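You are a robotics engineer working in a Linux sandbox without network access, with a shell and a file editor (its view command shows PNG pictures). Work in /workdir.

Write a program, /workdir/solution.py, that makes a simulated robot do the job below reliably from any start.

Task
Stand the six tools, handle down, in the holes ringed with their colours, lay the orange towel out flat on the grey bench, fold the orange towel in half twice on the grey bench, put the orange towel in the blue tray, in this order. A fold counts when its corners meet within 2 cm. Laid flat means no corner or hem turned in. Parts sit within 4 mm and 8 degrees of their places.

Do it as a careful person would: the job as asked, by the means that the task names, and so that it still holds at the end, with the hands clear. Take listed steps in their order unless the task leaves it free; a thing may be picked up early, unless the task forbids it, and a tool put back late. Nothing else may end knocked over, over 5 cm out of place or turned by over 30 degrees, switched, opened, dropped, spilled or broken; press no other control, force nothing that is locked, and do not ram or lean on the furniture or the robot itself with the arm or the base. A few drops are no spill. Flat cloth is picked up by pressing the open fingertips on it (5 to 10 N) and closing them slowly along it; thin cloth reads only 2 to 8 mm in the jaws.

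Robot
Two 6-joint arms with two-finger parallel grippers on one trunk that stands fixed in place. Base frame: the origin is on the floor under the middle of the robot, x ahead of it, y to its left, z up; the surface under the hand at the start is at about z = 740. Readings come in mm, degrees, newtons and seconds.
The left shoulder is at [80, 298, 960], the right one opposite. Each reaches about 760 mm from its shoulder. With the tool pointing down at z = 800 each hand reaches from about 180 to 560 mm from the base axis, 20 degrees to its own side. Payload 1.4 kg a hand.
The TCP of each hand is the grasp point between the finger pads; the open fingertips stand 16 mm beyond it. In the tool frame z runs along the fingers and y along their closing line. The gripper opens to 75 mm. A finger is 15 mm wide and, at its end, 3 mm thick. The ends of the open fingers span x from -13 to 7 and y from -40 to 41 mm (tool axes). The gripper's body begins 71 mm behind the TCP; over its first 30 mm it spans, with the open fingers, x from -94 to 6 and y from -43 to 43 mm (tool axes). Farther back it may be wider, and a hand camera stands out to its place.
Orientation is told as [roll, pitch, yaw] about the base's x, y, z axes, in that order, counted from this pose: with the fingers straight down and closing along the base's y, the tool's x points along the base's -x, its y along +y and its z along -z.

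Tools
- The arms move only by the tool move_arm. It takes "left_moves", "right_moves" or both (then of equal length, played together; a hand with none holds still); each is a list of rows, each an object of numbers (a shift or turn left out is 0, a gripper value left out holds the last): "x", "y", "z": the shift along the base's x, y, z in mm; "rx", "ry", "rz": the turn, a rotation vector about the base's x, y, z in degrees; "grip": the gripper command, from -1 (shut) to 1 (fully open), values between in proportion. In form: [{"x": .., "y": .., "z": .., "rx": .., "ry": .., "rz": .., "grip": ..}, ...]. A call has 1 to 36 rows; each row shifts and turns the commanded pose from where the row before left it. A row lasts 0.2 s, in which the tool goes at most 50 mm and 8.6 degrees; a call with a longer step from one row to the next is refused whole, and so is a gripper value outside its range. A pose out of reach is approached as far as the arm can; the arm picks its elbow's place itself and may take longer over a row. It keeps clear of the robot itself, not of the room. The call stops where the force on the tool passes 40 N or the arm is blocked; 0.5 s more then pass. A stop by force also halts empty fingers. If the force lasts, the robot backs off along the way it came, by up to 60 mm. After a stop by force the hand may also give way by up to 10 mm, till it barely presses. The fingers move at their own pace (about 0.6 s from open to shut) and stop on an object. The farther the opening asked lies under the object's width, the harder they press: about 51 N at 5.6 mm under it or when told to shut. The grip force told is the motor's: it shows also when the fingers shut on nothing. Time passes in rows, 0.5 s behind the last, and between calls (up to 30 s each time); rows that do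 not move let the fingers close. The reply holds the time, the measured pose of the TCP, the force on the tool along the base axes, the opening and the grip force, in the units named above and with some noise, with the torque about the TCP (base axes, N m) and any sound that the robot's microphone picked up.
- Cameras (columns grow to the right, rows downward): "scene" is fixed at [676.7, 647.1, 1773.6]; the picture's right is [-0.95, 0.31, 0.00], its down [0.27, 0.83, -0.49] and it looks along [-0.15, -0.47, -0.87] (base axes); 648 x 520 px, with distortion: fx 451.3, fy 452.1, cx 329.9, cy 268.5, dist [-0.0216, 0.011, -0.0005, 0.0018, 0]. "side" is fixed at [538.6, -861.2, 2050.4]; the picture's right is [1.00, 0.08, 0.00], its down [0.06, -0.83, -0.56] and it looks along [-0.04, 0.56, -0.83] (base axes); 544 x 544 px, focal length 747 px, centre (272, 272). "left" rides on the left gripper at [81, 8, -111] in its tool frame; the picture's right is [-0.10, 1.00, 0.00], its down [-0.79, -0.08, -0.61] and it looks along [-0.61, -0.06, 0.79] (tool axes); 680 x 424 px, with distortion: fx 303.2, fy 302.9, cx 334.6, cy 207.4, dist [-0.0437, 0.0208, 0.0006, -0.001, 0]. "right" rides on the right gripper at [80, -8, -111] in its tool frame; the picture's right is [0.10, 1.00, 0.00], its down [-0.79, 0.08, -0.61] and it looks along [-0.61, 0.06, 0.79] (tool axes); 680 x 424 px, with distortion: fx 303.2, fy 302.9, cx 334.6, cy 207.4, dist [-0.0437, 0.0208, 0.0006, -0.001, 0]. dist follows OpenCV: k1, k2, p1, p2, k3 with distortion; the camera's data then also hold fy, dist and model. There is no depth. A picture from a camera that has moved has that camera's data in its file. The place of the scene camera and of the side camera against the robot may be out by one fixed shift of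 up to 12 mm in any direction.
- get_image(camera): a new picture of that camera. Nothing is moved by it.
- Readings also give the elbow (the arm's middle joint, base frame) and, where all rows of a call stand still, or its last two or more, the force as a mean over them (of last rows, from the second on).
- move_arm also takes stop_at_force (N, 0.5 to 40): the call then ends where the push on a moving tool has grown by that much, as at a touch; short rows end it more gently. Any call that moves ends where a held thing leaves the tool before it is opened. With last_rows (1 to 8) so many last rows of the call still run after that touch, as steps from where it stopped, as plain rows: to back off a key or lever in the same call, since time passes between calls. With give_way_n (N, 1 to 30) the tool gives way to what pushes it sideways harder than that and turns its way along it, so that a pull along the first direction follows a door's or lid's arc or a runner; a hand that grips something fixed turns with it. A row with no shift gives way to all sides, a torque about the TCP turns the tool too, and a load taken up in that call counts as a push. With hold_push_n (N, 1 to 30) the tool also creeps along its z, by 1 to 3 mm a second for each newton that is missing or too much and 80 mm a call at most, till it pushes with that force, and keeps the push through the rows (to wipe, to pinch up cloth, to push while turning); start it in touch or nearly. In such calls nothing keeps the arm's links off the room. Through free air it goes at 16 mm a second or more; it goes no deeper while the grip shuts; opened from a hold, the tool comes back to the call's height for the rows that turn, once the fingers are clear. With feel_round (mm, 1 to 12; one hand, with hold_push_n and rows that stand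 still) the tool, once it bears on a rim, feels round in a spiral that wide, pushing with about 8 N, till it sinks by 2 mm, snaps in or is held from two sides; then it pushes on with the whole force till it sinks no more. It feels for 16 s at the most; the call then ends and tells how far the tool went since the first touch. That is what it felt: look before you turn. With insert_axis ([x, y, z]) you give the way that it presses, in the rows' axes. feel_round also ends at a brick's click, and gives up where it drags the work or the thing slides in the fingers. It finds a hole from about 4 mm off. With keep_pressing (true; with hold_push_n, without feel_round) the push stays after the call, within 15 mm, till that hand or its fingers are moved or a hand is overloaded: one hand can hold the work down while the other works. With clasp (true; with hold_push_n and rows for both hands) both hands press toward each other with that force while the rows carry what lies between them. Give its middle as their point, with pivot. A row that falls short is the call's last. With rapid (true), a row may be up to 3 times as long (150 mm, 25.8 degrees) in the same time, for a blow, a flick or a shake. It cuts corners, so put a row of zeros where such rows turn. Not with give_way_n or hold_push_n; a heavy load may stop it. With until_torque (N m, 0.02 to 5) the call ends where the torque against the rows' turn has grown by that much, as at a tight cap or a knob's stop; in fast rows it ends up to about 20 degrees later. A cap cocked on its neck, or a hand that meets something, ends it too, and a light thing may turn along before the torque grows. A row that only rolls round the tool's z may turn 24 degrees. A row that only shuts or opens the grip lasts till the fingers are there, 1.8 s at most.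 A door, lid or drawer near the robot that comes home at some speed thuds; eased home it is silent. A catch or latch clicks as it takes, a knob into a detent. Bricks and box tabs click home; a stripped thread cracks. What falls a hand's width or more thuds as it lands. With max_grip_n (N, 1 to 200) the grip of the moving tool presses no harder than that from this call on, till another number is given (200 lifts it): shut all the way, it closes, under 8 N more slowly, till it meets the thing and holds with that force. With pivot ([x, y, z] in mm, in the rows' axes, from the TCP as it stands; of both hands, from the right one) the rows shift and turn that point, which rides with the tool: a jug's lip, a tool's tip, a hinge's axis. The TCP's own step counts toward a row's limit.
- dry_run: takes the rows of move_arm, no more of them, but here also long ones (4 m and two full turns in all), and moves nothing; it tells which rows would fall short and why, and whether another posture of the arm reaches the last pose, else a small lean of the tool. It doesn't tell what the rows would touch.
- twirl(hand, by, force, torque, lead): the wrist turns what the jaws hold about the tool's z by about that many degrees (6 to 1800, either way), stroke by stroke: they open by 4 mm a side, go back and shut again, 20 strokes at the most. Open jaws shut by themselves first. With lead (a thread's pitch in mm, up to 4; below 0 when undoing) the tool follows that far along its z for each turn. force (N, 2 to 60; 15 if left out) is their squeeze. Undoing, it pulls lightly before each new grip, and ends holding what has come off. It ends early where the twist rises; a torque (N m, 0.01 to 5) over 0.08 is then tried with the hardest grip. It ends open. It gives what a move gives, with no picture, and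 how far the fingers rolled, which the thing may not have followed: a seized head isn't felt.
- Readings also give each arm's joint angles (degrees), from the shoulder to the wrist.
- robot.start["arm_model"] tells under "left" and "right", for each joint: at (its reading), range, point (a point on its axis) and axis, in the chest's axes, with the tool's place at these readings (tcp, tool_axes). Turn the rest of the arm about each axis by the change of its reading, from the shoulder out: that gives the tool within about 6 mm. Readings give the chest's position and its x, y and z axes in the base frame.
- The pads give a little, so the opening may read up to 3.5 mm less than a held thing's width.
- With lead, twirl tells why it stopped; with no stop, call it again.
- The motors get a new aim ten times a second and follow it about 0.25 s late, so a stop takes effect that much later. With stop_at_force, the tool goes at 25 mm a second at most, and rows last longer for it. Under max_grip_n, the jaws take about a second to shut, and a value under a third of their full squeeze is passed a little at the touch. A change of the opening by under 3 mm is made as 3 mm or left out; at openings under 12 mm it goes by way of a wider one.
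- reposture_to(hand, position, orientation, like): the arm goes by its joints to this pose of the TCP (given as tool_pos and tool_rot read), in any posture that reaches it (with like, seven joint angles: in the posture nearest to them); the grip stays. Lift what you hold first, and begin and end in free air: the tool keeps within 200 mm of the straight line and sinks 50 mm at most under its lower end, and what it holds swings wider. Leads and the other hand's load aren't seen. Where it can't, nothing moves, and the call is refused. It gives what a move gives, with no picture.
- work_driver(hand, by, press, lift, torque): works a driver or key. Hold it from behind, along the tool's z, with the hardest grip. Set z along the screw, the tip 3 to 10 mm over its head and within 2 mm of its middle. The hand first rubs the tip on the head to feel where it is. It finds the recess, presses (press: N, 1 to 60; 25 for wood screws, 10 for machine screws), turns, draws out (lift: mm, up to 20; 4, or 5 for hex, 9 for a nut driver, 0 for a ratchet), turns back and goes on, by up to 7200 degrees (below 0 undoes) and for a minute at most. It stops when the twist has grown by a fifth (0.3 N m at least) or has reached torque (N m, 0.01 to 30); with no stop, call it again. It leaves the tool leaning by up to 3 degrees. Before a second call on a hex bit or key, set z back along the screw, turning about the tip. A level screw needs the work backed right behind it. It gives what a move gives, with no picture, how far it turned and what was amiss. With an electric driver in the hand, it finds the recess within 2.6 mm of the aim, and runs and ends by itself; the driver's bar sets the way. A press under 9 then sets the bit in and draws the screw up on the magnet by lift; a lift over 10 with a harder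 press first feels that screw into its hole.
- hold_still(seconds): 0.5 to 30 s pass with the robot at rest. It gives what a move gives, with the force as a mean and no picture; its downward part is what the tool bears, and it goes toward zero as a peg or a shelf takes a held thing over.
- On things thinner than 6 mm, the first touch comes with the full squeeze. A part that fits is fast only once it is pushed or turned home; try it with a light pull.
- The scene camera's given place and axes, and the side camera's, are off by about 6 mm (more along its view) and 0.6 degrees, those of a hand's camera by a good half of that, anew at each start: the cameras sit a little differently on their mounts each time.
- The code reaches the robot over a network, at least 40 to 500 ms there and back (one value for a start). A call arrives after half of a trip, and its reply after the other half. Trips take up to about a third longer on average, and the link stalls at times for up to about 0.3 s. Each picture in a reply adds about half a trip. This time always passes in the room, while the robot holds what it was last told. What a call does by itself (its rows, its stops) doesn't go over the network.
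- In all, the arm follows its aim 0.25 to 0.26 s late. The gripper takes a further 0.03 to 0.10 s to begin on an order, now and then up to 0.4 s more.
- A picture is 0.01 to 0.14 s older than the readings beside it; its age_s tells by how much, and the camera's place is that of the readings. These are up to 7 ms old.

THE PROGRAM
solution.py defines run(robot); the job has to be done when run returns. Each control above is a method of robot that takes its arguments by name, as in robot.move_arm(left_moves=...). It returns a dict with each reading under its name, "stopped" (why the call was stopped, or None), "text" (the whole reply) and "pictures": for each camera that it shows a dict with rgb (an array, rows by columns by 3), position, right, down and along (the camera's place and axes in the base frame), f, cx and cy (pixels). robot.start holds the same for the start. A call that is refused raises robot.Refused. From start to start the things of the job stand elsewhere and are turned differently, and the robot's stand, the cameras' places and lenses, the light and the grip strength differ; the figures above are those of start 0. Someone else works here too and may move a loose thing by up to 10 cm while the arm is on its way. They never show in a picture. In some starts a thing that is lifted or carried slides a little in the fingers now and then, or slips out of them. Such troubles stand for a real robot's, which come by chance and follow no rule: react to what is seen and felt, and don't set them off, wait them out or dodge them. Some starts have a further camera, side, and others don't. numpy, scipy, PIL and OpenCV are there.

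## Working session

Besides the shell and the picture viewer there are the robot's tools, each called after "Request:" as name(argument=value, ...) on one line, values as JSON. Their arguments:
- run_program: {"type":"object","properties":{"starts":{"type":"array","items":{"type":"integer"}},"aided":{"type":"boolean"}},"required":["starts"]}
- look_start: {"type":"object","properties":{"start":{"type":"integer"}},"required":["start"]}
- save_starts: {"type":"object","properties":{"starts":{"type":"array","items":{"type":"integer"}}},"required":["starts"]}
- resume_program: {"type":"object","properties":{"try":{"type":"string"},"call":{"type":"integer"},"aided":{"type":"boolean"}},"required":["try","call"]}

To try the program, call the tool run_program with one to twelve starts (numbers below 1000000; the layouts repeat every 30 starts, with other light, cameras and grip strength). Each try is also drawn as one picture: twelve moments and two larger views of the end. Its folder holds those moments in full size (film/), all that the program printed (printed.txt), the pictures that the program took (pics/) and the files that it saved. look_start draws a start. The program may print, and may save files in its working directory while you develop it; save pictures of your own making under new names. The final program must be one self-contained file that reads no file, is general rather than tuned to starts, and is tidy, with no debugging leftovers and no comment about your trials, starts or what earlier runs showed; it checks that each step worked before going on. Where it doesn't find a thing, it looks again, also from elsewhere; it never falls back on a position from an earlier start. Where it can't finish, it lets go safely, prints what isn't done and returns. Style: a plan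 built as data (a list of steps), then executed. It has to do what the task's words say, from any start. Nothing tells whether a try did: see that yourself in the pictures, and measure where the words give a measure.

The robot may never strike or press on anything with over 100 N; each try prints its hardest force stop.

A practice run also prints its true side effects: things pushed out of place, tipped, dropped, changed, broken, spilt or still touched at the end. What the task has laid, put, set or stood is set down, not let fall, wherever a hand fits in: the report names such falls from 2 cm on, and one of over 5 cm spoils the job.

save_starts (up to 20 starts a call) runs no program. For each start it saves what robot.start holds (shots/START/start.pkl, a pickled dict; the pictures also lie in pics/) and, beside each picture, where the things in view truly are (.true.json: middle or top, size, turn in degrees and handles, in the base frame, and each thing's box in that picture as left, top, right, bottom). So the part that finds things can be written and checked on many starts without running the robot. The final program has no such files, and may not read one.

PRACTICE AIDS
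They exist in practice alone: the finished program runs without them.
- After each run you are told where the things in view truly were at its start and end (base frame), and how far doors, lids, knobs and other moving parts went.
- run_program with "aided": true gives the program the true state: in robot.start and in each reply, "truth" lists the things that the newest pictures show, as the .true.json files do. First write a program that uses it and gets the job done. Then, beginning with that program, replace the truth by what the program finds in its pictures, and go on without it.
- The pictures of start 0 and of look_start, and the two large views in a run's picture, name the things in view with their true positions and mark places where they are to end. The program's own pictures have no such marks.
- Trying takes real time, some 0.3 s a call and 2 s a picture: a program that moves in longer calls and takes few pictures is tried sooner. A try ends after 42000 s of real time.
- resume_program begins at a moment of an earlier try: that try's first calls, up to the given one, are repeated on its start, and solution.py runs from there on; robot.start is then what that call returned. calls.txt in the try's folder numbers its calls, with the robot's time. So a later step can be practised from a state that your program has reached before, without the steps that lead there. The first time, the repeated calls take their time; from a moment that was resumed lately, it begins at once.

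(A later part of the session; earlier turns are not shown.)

```bash
cd /workdir; ls dev dev/src; wc -l dev/src/*.py; cat dev/src/74_flatten.py
```

```text
dev:
G.pkl
a1.py
a2.py
a3.py
a4.py
a5.py
a6.py
a7.py
a8.py
a9.py
b1.py
b2.py
b3.py
b4.py
b5.py
b6.py
b7.py
b8.py
build.sh
c1.py
c2.py
c3.py
c4.py
c5.py
chain.py
chain2.py
chain3.py
chain4.py
chain5.py
crop.py
d1.py
d2.py
devlib.py
e1.py
ed.py
env.py
f1.py
f2.py
fits.pkl
g1.py
h.py
h1.py
h2.py
k1.py
k2.py
kin0.py
last.sh
lay.py
layouts.py
m.png
m1.png
m2.png
mont.py
p1.py
p2.py
p3.py
pick.py
r1.py
r2.py
show.py
src
src_048
src_049
src_050
t1.py
t2.py
t3.py
t4.py
t5.py
t6.py
v.py
vis0.py
z.py

dev/src:
10_geometry.py
20_views.py
30_board.py
40_arms.py
50_survey.py
60_tools.py
65_reach.py
68_finding.py
70_cloth.py
72_tray.py
74_flatten.py
76_fold.py
90_plan.py
   149 dev/src/10_geometry.py
   112 dev/src/20_views.py
   206 dev/src/30_board.py
   243 dev/src/40_arms.py
   285 dev/src/50_survey.py
   361 dev/src/60_tools.py
    94 dev/src/65_reach.py
   246 dev/src/68_finding.py
   115 dev/src/70_cloth.py
    99 dev/src/72_tray.py
   161 dev/src/74_flatten.py
   180 dev/src/76_fold.py
    49 dev/src/90_plan.py
  2300 total


# ---------------------------------------------------------------- laying the towel flat
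# Hung by one corner, the towel shows the opposite one; held by both and trailed, it shows the other two.
# Held by a hem and trailed, it lays the opposite hem out clean. Places are given against the workplace.

EDGE_INSET = TIP_DEPTH / np.sqrt(2)
# Throws: how far out and how high the hands are, row by row. They swing the hanging towel out and drop it, so that its end cannot tuck under.
THROW_END = (168, 490), (202, 497), (278, 500), (312, 500), (274, 470), (247, 396), (220, 325), (197, 290)
THROW_FLAPS = (330, 290), (283, 275), (243, 252), (208, 220), (173, 187), (138, 155), (100, 120)
THROW_NEAR = {0: ((283, 420), (214, 424), (148, 432), (171, 404), (182, 319), (194, 238), (219, 204)),
              1: ((290, 420), (230, 424), (160, 432), (140, 425), (165, 380), (185, 305), (210, 235), (235, 200))}
THROW_FAR = {0: ((171, 420), (247, 426), (336, 429), (341, 408), (319, 339), (286, 260), (234, 207), (197, 180)),
             1: ((180, 420), (235, 426), (320, 432), (360, 428), (340, 390), (310, 315), (275, 245), (230, 195), (195, 170)),
             2: ((263, 420), (294, 431), (367, 438), (397, 428), (355, 383), (331, 314), (289, 256), (232, 207), (173, 165))}


def first_tip(scene, footprint):
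    """The hand and the tip with which to pick the towel up."""
    rig = scene.rig
    tips = [footprint.end_toward(a) for a in range(0, 360, 45)] + footprint.tips()
    middle = at_height(footprint.cells.mean(0), BENCH)
    options = [(tip_pose(scene, arm, tip)[0] + 400 * tip.flaw - 0.6 * length(tip.point - middle) + 60 * (arm is rig.left), arm, tip)
               for tip in tips for arm in (rig.right, rig.left)]
    LOG('  tips', [(int(c), a.name[0], t.point[:2].astype(int).tolist(), round(float(t.flaw), 2)) for c, a, t in sorted(options, key=lambda o: o[0])[:4] if c < 1e4])
    return min(options, key=lambda option: option[0])[1:]


def throw(scene, ways, rows):
    """Plays a throw; ways turns its rows into the hands' ways."""
    draw(scene, ways(rows[:1]), speed=110, rest=6)
    LOG('  hang', *[arm.width for arm in scene.rig.arms.values()], CORNERS())
    t = _STATE['t']
    draw(scene, ways(rows[1:]), speed=None)
    LOG('  thrown', _STATE['t'] - t, len(rows), *[tips_of(arm.pose) - at_height(scene.workplace, BENCH) for arm in ways(rows)], CORNERS())


def side_by_side(scene, y, gap, inward, rows):
    """Both hands' ways through these distances and heights; the cloth runs from the right hand in the inward heading, and mirrored from the left."""
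    return {arm: [((x, y + arm.side * gap / 2, height), -inward * arm.side) for x, height in rows] for arm in scene.rig.arms.values()}


def stretch(scene, y, inward, x, height):
    """Lifts the towel with both hands and draws them apart until it is taut; returns how far apart they are then."""
    def span():
        return length(tips_of(scene.rig.left.pose) - tips_of(scene.rig.right.pose))

    draw(scene, side_by_side(scene, y, np.clip(span(), 215, 380), inward, [(min(x, 200), 200), (x, height - 40)]), rest=0)
    for gap in (285, 380, 475):
        if gap > span() + 30:
            draw(scene, side_by_side(scene, y, gap, inward, [(x, height - 40)]), speed=70, rest=2)
            LOG('  stretch', gap, span(), *[x for arm in scene.rig.arms.values() for x in (arm.width, arm.force)], CORNERS())
            if span() < gap - 18:
                break
    return span()


def trail(scene, arm):
    """Lets the towel hang from one hand and trails it on the bench; returns its end."""
    other, inward = scene.rig.other(arm), -40 * arm.side

    def ways(rows):
        return {arm: [(np.array([25, 170 * arm.side, height]) + out * along(inward), inward) for out, height in rows]}

    travel(scene, {other: rest_pose(other)}, rest=0)
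    draw(scene, ways([(230, 250), (THROW_END[0][0], 440)]), speed=150, rest=0)
    throw(scene, ways, THROW_END)
    draw(scene, ways([(0, 190)]))
    views = overview(scene, [other])
    DUMP('trail', views)
    end = towel_footprint(views).end_toward(inward)
    LOG('  trail', tips_of(arm.pose), *end, length((end.point - tips_of(arm.pose))[:2]), CORNERS())
    return end


def take_diagonal(scene, footprint):
    """Takes the towel by a tip, and then by its end, hand over hand, until they hold opposite corners; returns how far apart these are."""
    arm, tip = first_tip(scene, footprint)
    take_tip(scene, arm, tip)
    for _ in range(4):
        other = scene.rig.other(arm)
        take_tip(scene, other, trail(scene, arm))
        span = stretch(scene, -25, 90, 270, 340)
        if span > 385:
            return span
        let_go(scene, {arm: [np.array([0, -10 * arm.side, 0]), np.array([0, 50 * arm.side, 50])]}, 50)
        arm = other
    raise Failure('the towel does not hang out')


def trade_corner(scene, span):
    """Trails the towel by its diagonal; the hand that is farther from the free corner then takes that one, which puts a short hem between the hands."""
    rig, middle = scene.rig, at_height((scene.workplace[0] + 240, 0), BENCH)
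    throw(scene, partial(side_by_side, scene, -25, span - 8, 90), THROW_FLAPS)
    draw(scene, side_by_side(scene, -scene.workplace[1], span - 15, 90, [(25, 75)]), speed=110, rest=3)
    views = [look(scene, name) for name in [*SIDES, *rig.fixed]]
    DUMP('tips', views)
    footprint = towel_footprint(views)
    tips = [tip for tip in footprint.tips() if length(tip.point - middle) < 170] + [footprint.end_toward(0, middle)]
    tip = min(tips, key=lambda tip: 400 * tip.flaw - tip.point[0])
    arm = max(rig.arms.values(), key=lambda arm: length(tips_of(arm.pose) - tip.point))
    LOG('  flaps', arm.name, [(t.point[:2].astype(int).tolist(), round(float(t.flaw), 2)) for t in tips], CORNERS())
    put_down(scene, [arm])
    take_tip(scene, arm, tip)


def near_hem(scene, footprint):
    """The left and the right tip of a short hem that lies toward the robot and in reach, or None."""
    rig, found = scene.rig, []
    tips = [tip for tip in footprint.tips() if tip.flaw < 0.4]
    for left in tips:
        for right in tips:
            span, run = length(left.point - right.point), heading(right.point - left.point)
            angles = wrap(np.array([left.inward - run, run + 180 - right.inward]))
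            if 215 < span < 315 and abs(wrap(run + 90)) < 40 and abs(angles - 45).max() < 35:
                cost = max(tip_pose(scene, rig.left, left)[0], tip_pose(scene, rig.right, right)[0])
                LOG('  hem', left.point, right.point, span, angles, left.flaw, right.flaw, cost, footprint.area)
                found += [(left.flaw + right.flaw - span / 500, left, right)] * bool(cost < 150)
    return min(found, key=lambda hem: hem[0])[1:] if found and footprint.area > 0.55 * TOWEL_LENGTH * TOWEL_WIDTH else None


def lay_near(scene, inward):
    """Throws the towel toward the robot by the held hem, so that the other hem lies clean and near."""
    span = stretch(scene, -8, inward, *THROW_NEAR[0][0])
    if span > 300:
        raise Failure('the hands do not hold a short hem')
    ways = partial(side_by_side, scene, -8, span - 5, inward)
    for n, k in enumerate(VAR.get('away', [0])):
        if n:
            draw(scene, ways([(283, 200), (283, 380)]))
        throw(scene, ways, THROW_NEAR[k])
        draw(scene, ways([(335, 35)]))
        DUMP('away%d' % k, [look(scene, 'scene')])
        LOG('  AWAY', k, scene.workplace, CORNERS())
    let_go(scene, dict.fromkeys(scene.rig.arms.values(), [8 * UP, 110 * UP]), 50)


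def lay_far(scene):
    """Throws the towel out by the held hem, and draws it flat toward the robot."""
    span = stretch(scene, 0, 20, *THROW_FAR[0][0])
    for n, k in enumerate(VAR.get('toward', [0])):
        if n:
            draw(scene, side_by_side(scene, 0, span - 5, 20, [(171, 200), (THROW_FAR[k][0][0], 380)]))
        throw(scene, partial(side_by_side, scene, 0, span - 5, 20), THROW_FAR[k])
        draw(scene, side_by_side(scene, 0, span - 8, 45, [(EDGE_INSET + 55, 45), (EDGE_INSET, 10)]), speed=90, rest=2)
        DUMP('toward%d' % k, [look(scene, 'scene')])
        LOG('  TOWARD', k, scene.workplace, CORNERS(), TRUTH('orange towel') and TRUTH('orange towel').get('top_z'))
    let_go(scene, {arm: [np.array([-3, 3 * arm.side, 6]), np.array([-12, 12 * arm.side, 70])] for arm in scene.rig.arms.values()}, 40)


def lay_flat(scene):
    """Spreads the towel out on the workplace, whatever state it is in."""
    for _ in range(3):
        footprint = towel_footprint(make_room(scene))
        hem = near_hem(scene, footprint)
        if not hem:
            trade_corner(scene, take_diagonal(scene, footprint))
        elif all([take_tip(scene, arm, tip) for arm, tip in zip(scene.rig.arms.values(), hem)]):
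            return lay_far(scene)
        lay_near(scene, 20 if hem else 160)
    raise Failure('no hem lies clean')
```

```bash
cd /workdir; cat dev/src/70_cloth.py dev/src/68_finding.py
```

```text
# ---------------------------------------------------------------- handling cloth

TOWEL_LENGTH, TOWEL_WIDTH, LAYER = 400.0, 300.0, 6.0
# A tip is pinched along its middle line, with the outer finger on the bench beside it.
TIP_OPENING, TIP_DEPTH = 60.0, 47.0


def pinch(rig, grips, opening, force=4.0):
    """Presses the open fingertips on the cloth, closes them slowly along it, and checks that they hold some.

    grips gives each arm's pose in touch with the bench, and how far the hand is to shift while it closes."""
    poses = {arm: pose for arm, (pose, _) in grips.items()}
    rig.move({arm: [raised(pose, 24)] for arm, pose in poses.items()}, speed=110, openings=dict.fromkeys(grips, opening), rest=2)
    rig.settle({arm: raised(pose, 24) for arm, pose in poses.items()}, 1.6, 16 * UP, (1, 1, 0.3), tries=3)
    rig.move({arm: [raised(pose, 3)] for arm, pose in poses.items()}, speed=45, rest=1)
    LOG('  low', *[x for arm, pose in poses.items() for x in (tips_of(arm.pose) - tips_of(pose), arm.force)])
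    for _ in range(3):
        widths = np.append(np.linspace(min(max(arm.width for arm in grips), opening), 13, 9), 0)
        aims = {}
        for arm, ((p, R), shift) in grips.items():
            track = [arm.joints_for((p + UP + shift * (1 - w / opening), R)) for w in np.append(widths[0], widths)]
            aims[arm] = [a + arm.lean_for(q, -(force + 0.3 * (k % 2)) * UP) for k, (a, q) in enumerate(zip(arm.aims(track), track))]
        if rig.play(aims, dict.fromkeys(grips, [None, None, *widths[1:]]), rest=3):
            break
    LOG('  shut', *[x for arm, (pose, shift) in grips.items() for x in (tips_of(arm.pose) - tips_of(pose) - shift, arm.force, arm.width)], CORNERS())
    check_holding(grips)


def holds_cloth(arm):
    return 1.0 < arm.width < 25


def check_holding(arms):
    for arm in arms:
        if not holds_cloth(arm):
            raise Failure('the towel is not in the %s hand' % arm.name)


def carry_cloth(scene, ways, speed=130.0, rest=1):
    done = carry(scene, ways, speed, rest)
    check_holding(ways)
    if not done:
        raise Failure('the arms were stopped: %s' % scene.rig.stopped)


def draw(scene, ways, speed=130.0, rest=1):
    """Takes held tips through points, each given against the workplace with the heading in which the cloth runs from the hand."""
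    origin = at_height(scene.workplace, BENCH)
    carry_cloth(scene, {arm: [(origin + point, rz(inward) @ scene.holds[arm]) for point, inward in way] for arm, way in ways.items()}, speed, rest)


def let_go(scene, ways, opening):
    """Opens the hands while they take their first step, and moves them on; ways lists each hand's shifts from where it is."""
    rig = scene.rig
    poses = {arm: arm.pose for arm in ways}
    rig.move({arm: [(poses[arm][0] + way[0], poses[arm][1])] for arm, way in ways.items()}, speed=60, openings=dict.fromkeys(ways, opening), rest=3)
    carry(scene, {arm: [(tips_of(poses[arm]) + shift, poses[arm][1]) for shift in way[1:]] for arm, way in ways.items()}, speed=90, rest=0)


def tip_pose(scene, arm, tip):
    """The cost and pose for pinching a tip, best with the hand's front toward its own side of the cloth."""
    point = tip.point + (TIP_DEPTH - TIP_OPENING / 2) * along(tip.inward) + floor_under(scene, tip.point) * UP
    options = [(abs(wrap(swerve, 180)) + 30 * (swerve > 90) + 0.4 * abs(lean), tips_at(point, hand_axes(tip.inward + 90 * arm.side + swerve, lean)))
               for swerve in (*range(-50, 51, 10), *range(130, 231, 10)) for lean in (0, 8, 16, 22, 28, 33, 38, 43, -8, -16)]
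    return cheapest(scene, arm, options, TIP_OPENING, scene.rig.other(arm).pose, (0, 70))


def floor_under(scene, point):
    """The height above the bench of what lies under a point."""
    on_board = (abs(scene.board.to_local(point)[:2]) < BOARD_HALF).all()
    return BOARD_TOP if on_board else TRAY_FLOOR * (abs(scene.tray.to_local(point)[:2]) < TRAY_HALF).all()


def take_tip(scene, arm, tip):
    """Looks at a tip from close by, pinches it and lifts it a little; tells whether it was a clean corner."""
    def pose_for(tip):
        cost, pose = tip_pose(scene, arm, tip)
        if cost > 160:
            raise Failure('the %s hand cannot get at the towel' % arm.name)
        return pose

    for _ in range(3):
        travel(scene, {arm: raised(pose_for(tip), 70)}, {arm: TIP_OPENING}, rest=4)
        view = look(scene, arm.name)
        DUMP('tip', [view])
        footprint, sought = towel_footprint([view]), tip
        tip = footprint.tip_near(sought.point, 35) or footprint.end_toward(sought.inward + 180, sought.point)
        LOG('  tip', arm.name, *sought, 'seen', *tip, CORNERS())
        if length(tip.point - sought.point) < 40:
            break
    pose = pose_for(tip)
    if length(turn_of(pose[1] @ arm.pose[1].T)) > 25:
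        travel(scene, {arm: raised(pose, 70)}, rest=0)
    pinch(scene.rig, {arm: (pose, 8 * along(tip.inward))}, TIP_OPENING)
    scene.holds[arm] = hand_axes(90 * arm.side + wrap(yaw_of(pose[1]) - tip.inward + 90, 180))
    carry_cloth(scene, {arm: [(tips_of(pose) + 45 * UP + 20 * along(tip.inward), pose[1])]}, rest=0)
    return tip.flaw < 0.22 and arm.width < 5


def put_down(scene, arms):
    """Lowers what these hands hold onto the free bench, and lets go."""
    arms = [arm for arm in arms if holds_cloth(arm)]
    ways = {}
    for arm in arms:
        tips = tips_of(arm.pose)
        place = np.clip(tips[:2] - scene.workplace, (40, -140), (260, 140))
        if len(arms) > 1:
            place[1] = 100 * arm.side
        place = at_height(scene.workplace + place, BENCH + 30)
        ways[arm] = [(at_height(place, max(tips[2], BENCH + 90)), arm.pose[1]), (place, hand_axes(yaw_of(arm.pose[1])))]
    if arms:
        carry(scene, ways, speed=110)
        let_go(scene, dict.fromkeys(arms, [8 * UP, 110 * UP]), 45)


# ---------------------------------------------------------------- finding the towel and the tray

WHOLE_BENCH = (130, -640), (900, 480)
Tip = namedtuple('Tip', 'point inward flaw')
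BALL = np.vstack([box_corners(-np.ones(3), np.ones(3)) * 0.66, 1.15 * np.eye(3), -1.15 * np.eye(3)])


def disc(radius):
    return cv2.getStructuringElement(cv2.MORPH_ELLIPSE, (2 * int(radius) + 1,) * 2)


def grown(mask, radius):
    return cv2.dilate(mask.astype(np.uint8), disc(radius)) > 0


def largest_patch(mask):
    count, labels, stats, _ = cv2.connectedComponentsWithStats(mask.astype(np.uint8))
    return labels == 1 + stats[1:, cv2.CC_STAT_AREA].argmax() if count > 1 else mask


def over_area(view, low, high):
    """The pixels whose rays come down on this part of the bench."""
    height, width = view.free.shape
    ground = view.on_level(4.0 * np.stack(np.meshgrid(np.arange(width // 4), np.arange(height // 4)), -1) + 2, BENCH)[..., :2]
    inside = ((ground > low) & (ground < high)).all(-1)
    return (cv2.resize(inside.astype(np.uint8), (width, height), interpolation=cv2.INTER_NEAREST) > 0) & (view.free > 0)


def patches_like(core, amount, least, alike, area):
    """The patches that reach into the area and have the least share of the core's amount of colour, against what lies around the core."""
    if core.sum() < 120:
        return np.zeros_like(core)
    full, around = np.median(amount[core]), np.percentile(amount[grown(core, 20) & ~grown(core, 4)], 35)
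    mask = (amount > around + least * (full - around)) & alike
    mask = cv2.morphologyEx(cv2.morphologyEx(mask.astype(np.uint8), cv2.MORPH_OPEN, disc(1)), cv2.MORPH_CLOSE, disc(2))
    count, labels = cv2.connectedComponents(mask)
    strong = np.bincount(labels[area & (amount > 0.7 * full)], minlength=count)
    return (strong[labels] > 25 + 0.03 * np.bincount(labels.ravel())[labels]) & (mask > 0)


def mark_things(view):
    """Notes in the view which pixels show the towel and which the tray."""
    red, green, blue = cv2.GaussianBlur(view.rgb.astype(np.float32), (0, 0), 0.7).transpose(2, 0, 1)
    warmth, redness = (red - blue) / (red + green + blue + 15), (red - green) / (red - blue + 1e-3)
    area = over_area(view, (190, -420), (820, 330))
    core = largest_patch(~grown(~(area & (warmth > 0.27) & (red > 45) & (abs(redness - 0.66) < 0.13)), 2))
    shade = np.median(redness[core]) if core.any() else 0
    view.towel = patches_like(core, warmth, 0.36, (redness > shade - 0.11) & (redness < shade + 0.32), area)
    area = over_area(view, WHOLE_BENCH[0], (900, 100))
    view.tray = patches_like(largest_patch(area & (warmth < -0.13) & (abs(redness - 0.45) < 0.25)), -warmth, 0.28, abs(redness - 0.45) < 0.5, area)


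def look(scene, name):
    """A view with the towel and the tray marked in it, and all but the tray that may stand before them hidden."""
    view = scene.rig.look(name)
    middle, half = np.array(PLATFORM)
    parts = [box_corners((-60, y, 793), (middle[0] + half[0] + 6, y + 110, 868)) for y in range(-440, 440, 110)]
    for arm in scene.rig.arms.values():
        centres, radii = body_of(arm.side, arm.pose, arm.width)
        balls = [centre + (radius + 8) * BALL for centre, radius in zip([arm_base(arm.side), *centres[:9]], [50, *radii[:9]])]
        parts += [np.vstack(pair) for pair in zip(balls, balls[1:])]
        if arm.name != name:
            hand = gripper_parts(arm.width) + [box_corners((-30, -10, -190), (90, 10, -125))]
            parts += [(arm.pose[0] + part[:, None] @ arm.pose[1].T + 7 * BALL).reshape(-1, 3) for part in hand]
    view.hide(parts)
    mark_things(view)
    view.hide([scene.board.to_base(box_corners((-174, -114, 0), (174, 114, BOARD_TOP + 2))), scene.board.to_base(box_corners((-174, -85, 0), (100, 85, 42))),
               scene.stand.to_base(box_corners((STAND_X - 31, -108, 0), (STAND_X + 31, 108, STAND_TOP + 3))),
               scene.stand.to_base(box_corners((STAND_X - 15, -100, 0), (STAND_X + 15, 100, STAND_TOP + TOOL_LENGTH - HOLE_DEPTH + 5)))])
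    labels = cv2.connectedComponents(view.towel.astype(np.uint8))[1]
    view.towel &= np.isin(labels, labels[~grown(~view.towel | (view.free == 0), 4)]) | (np.bincount(labels.ravel())[labels] > 2500)
    return view


def overview(scene, arms):
    """Views from the fixed cameras, and from these hands raised at their own sides."""
    middle = at_height(scene.workplace + [190, 0], BENCH)
    goals = {}
    for arm in arms:
        R = hand_axes(-62 * arm.side, 8)
        goals[arm] = middle - 500 * R @ unit([-0.46, 0, 0.89]) - R @ arm.mount()[0], R
    travel(scene, goals, dict.fromkeys(arms, FULL_OPENING), rest=4)
    return [look(scene, name) for name in [arm.name for arm in arms] + list(scene.rig.fixed)]


def rim_of(view, mask, other):
    """Pixel places on the mask's outline where nothing else stands before it."""
    contours = cv2.findContours(mask.astype(np.uint8), cv2.RETR_EXTERNAL, cv2.CHAIN_APPROX_NONE)[0]
    uv = np.vstack([np.zeros((0, 2), int)] + [contour[::2, 0] for contour in contours])
    clear = cv2.erode(((view.free > 0) & ~other).astype(np.uint8), disc(3), borderValue=0)
    return uv[clear[uv[:, 1], uv[:, 0]] > 0] + 0.5


def rectangle(middle, yaw, half):
    """Corners, counter-clockwise from the one that is near and left at yaw 0."""
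    return middle[:2] + np.array([[-1, 1], [-1, -1], [1, -1], [1, 1]]) * half @ rz(yaw)[:2, :2].T


def frame_of(corners):
    """The level frame in the middle of a rectangle, with x within a quarter turn of the base's."""
    return level_pose(corners.mean(0), wrap(heading(corners[2] + corners[3] - corners[0] - corners[1]), 180))


def sizes_of(corners):
    """The lengths of the near, right, far and left side."""
    return length(np.roll(corners, -1, 0) - corners)


def outside_sides(corners, points):
    """How far each point lies outside each side of a convex outline."""
    sides = unit(np.roll(corners, -1, 0) - corners)
    normals = sides[:, ::-1] * [1, -1]
    return points[..., :2] @ normals.T - (corners * normals).sum(1)


def fit_slab(rims, corners, heights, firmness):
    """Fits the four corners of a slab that lies on the bench to its rims, given as pairs of a view and pixel places.

    heights gives its height at each side, and firmness how well it keeps its shape.
    Also tells what length of each side was seen, and how much of the rims near it agrees."""
    grounds = [np.vstack([view.on_level(uv, BENCH + z)[:, :2] for view, uv in rims if len(uv)] + [np.zeros((0, 2))]) for z in (1, 31)]
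    first = corners - corners.mean(0)

    def misses(corners):
        low, high = (outside_sides(corners, ground) for ground in grounds)
        return np.minimum(low, low + (high - low) * (np.array(heights) - 1) / 30)

    def misfit(x, near, scale, guess):
        corners = x[3:].reshape(4, 2) + x[:2] + first @ rz(x[2])[:2, :2].T
        miss = misses(corners)[near].max(1) / scale
        return np.concatenate([np.sign(miss) * np.sqrt(np.log1p(miss ** 2)), (x[:3] - guess) / [25, 25, 8], x[3:] * firmness])

    x = np.concatenate([corners.mean(0), np.zeros(9)])
    guess = x[:3].copy()
    for scale in (10, 4, 2):
        near = abs(misses(corners).max(1)) < 4 * scale
        x = least_squares(misfit, x, args=(near, scale, guess), max_nfev=20).x
        corners = x[3:].reshape(4, 2) + x[:2] + first @ rz(x[2])[:2, :2].T
    miss = misses(corners)
    agree = abs(miss.max(1)) < 6
    seen = [8.0 * len(np.unique(grounds[0][agree & (miss.argmax(1) == k)] @ unit(corners[(k + 1) % 4] - corners[k]) // 8)) for k in range(4)]
    return corners, np.array(seen), agree.sum() / max((abs(miss.max(1)) < 45).sum(), 1)


def creases_in(view):
    """The pixels of the towel at which its shading changes sharply: at ridges, and at hems that lie on it."""
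    inner = cv2.erode((view.towel & (view.free > 0)).astype(np.uint8), disc(3), borderValue=0).astype(np.float32)
    level = np.log(view.rgb.astype(np.float32).sum(2) + 10)
    fine, coarse = (cv2.GaussianBlur(level * inner, (0, 0), s) / (cv2.GaussianBlur(inner, (0, 0), s) + 1e-6) for s in (1.5, 4.5))
    return abs(fine - coarse) * inner > 0.06


class Footprint:
    """Where on a level the views show a thing, and where they show that there is none of it.

    Unknown things may stand before the fixed cameras, so these count only where no hand sees the bench."""

    def __init__(self, views, masks, z):
        self.plan = plan = Plan(*WHOLE_BENCH, 2.0)
        shown, self.bare, self.creased, settled = np.zeros((4, *plan.shape), bool)
        for view, mask in sorted(zip(views, masks), key=lambda pair: pair[0].name not in SIDES):
            here = plan.lay(view, mask.astype(np.float32), z) > 0.5
            clear = plan.lay(view, view.free * ~grown(view.towel & ~mask, 2), z) > 0.99
            shown |= here
            if view.name in SIDES:
                self.creased |= plan.lay(view, creases_in(view).astype(np.float32), z) > 0.5
                self.bare |= clear & ~here
                settled |= clear
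            else:
                self.bare |= clear & ~here & ~settled
        covered = shown & ~self.bare
        self.covered = covered & largest_patch(grown(covered, 8))
        self.cells = plan.xy[self.covered]
        self.area = len(self.cells) * plan.cell ** 2

    def creased_within(self, corners, margin):
        """The creased area that lies more than the margin inside an outline."""
        return (outside_sides(corners, self.plan.xy[self.creased]).max(1) < -margin).sum() * self.plan.cell ** 2

    def lack_at(self, corners):
        """How far each corner lies out on the bare bench."""
        return cdist(corners, self.plan.xy[~self.bare]).min(1)

    def end_toward(self, outward, near=None):
        """The middle of the outline's end in a heading, as a tip; near restricts it to the surroundings of a point."""
        cells = self.cells if near is None else self.cells[length(self.cells - near[:2]) < 130]
        if len(cells) < 100:
            raise Failure('the towel is not in view')
        out = cells @ along(outward)[:2]
        middle = cells[out > out.max() - 14].mean(0)
        point = cells[(length(cells - middle) - 0.9 * out).argmin()]
        return Tip(at_height(point, BENCH), heading(cells[length(cells - point) < 40].mean(0) - point), 0.8)

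    def tip_near(self, point, within):
        return min((tip for tip in self.tips() if length(tip.point - point) < within), key=lambda tip: length(tip.point - point), default=None)

    def box(self):
        """The least rectangle about the thing, or None."""
        if len(self.cells) < 1000:
            return None
        middle, size, yaw = cv2.minAreaRect(self.cells.astype(np.float32))
        return rectangle(np.array(middle), wrap(yaw, 90), np.array(size if abs(wrap(yaw, 180)) < 45 else size[::-1]) / 2)

    def tips(self):
        """The outline's tips, each as its place, the heading into the cloth, and how unlike a free square corner it is."""
        plan, rim = self.plan, self.covered & grown(self.bare, 1)
        filled = self.covered + 0.5 * (~self.covered & ~self.bare)
        near, far = (cv2.filter2D(filled, -1, disc(r / plan.cell) / disc(r / plan.cell).sum()) for r in (20, 46))
        share = np.where(rim, near + far, 9) / 2
        found = []
        while share.min() < 0.41 and len(found) < 8:
            cell = np.unravel_index(share.argmin(), share.shape)
            away = plan.xy - plan.xy[cell]
            distance = length(away)
            share[distance < 36] = 9
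            tip = self.covered & (distance < 44)
            flaw = abs(near[cell] - 0.27) + abs(far[cell] - 0.26) + 0.4 * self.creased[tip].mean()
            if tip.sum() > 0.09 * (distance < 44).sum():
                found.append(Tip(at_height(plan.xy[cell], BENCH), heading(away[tip].mean(0)), flaw))
        return found


def towel_footprint(views, z=BENCH + 4):
    return Footprint(views, [view.towel for view in views], z)


def fit_towel(views, corners, heights, firmness=0.1):
    return fit_slab([(view, rim_of(view, view.towel, view.tray)) for view in views if view.name in SIDES], corners, heights, firmness)


def fit_tray(scene, views):
    """Takes the tray's place from the views if they show it; tells whether they do."""
    rims = [(view, rim_of(view, view.tray, view.towel)) for view in views]
    guesses = [(scene.tray.pose[0], scene.tray.yaw)] if scene.tray else []
    box = Footprint(views, [view.tray for view in views], BENCH + TRAY_TOP / 2).box()
    if box is not None:
        guesses += [(box.mean(0), heading(box[3] - box[0]) + quarter) for quarter in (0, 90)]
    for middle, yaw in guesses:
        corners, seen, share = fit_slab(rims, rectangle(middle, yaw, TRAY_HALF), [TRAY_TOP] * 4, 0.6)
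        LOG('   tray', ''.join(view.name[0] for view in views), corners.mean(0), heading(corners[3] - corners[0]), seen, share)
        if share > 0.65 and seen[::2].sum() > 70 and seen[1::2].sum() > 70:
            scene.tray = Tray(frame_of(corners))
            return True
    return False
```

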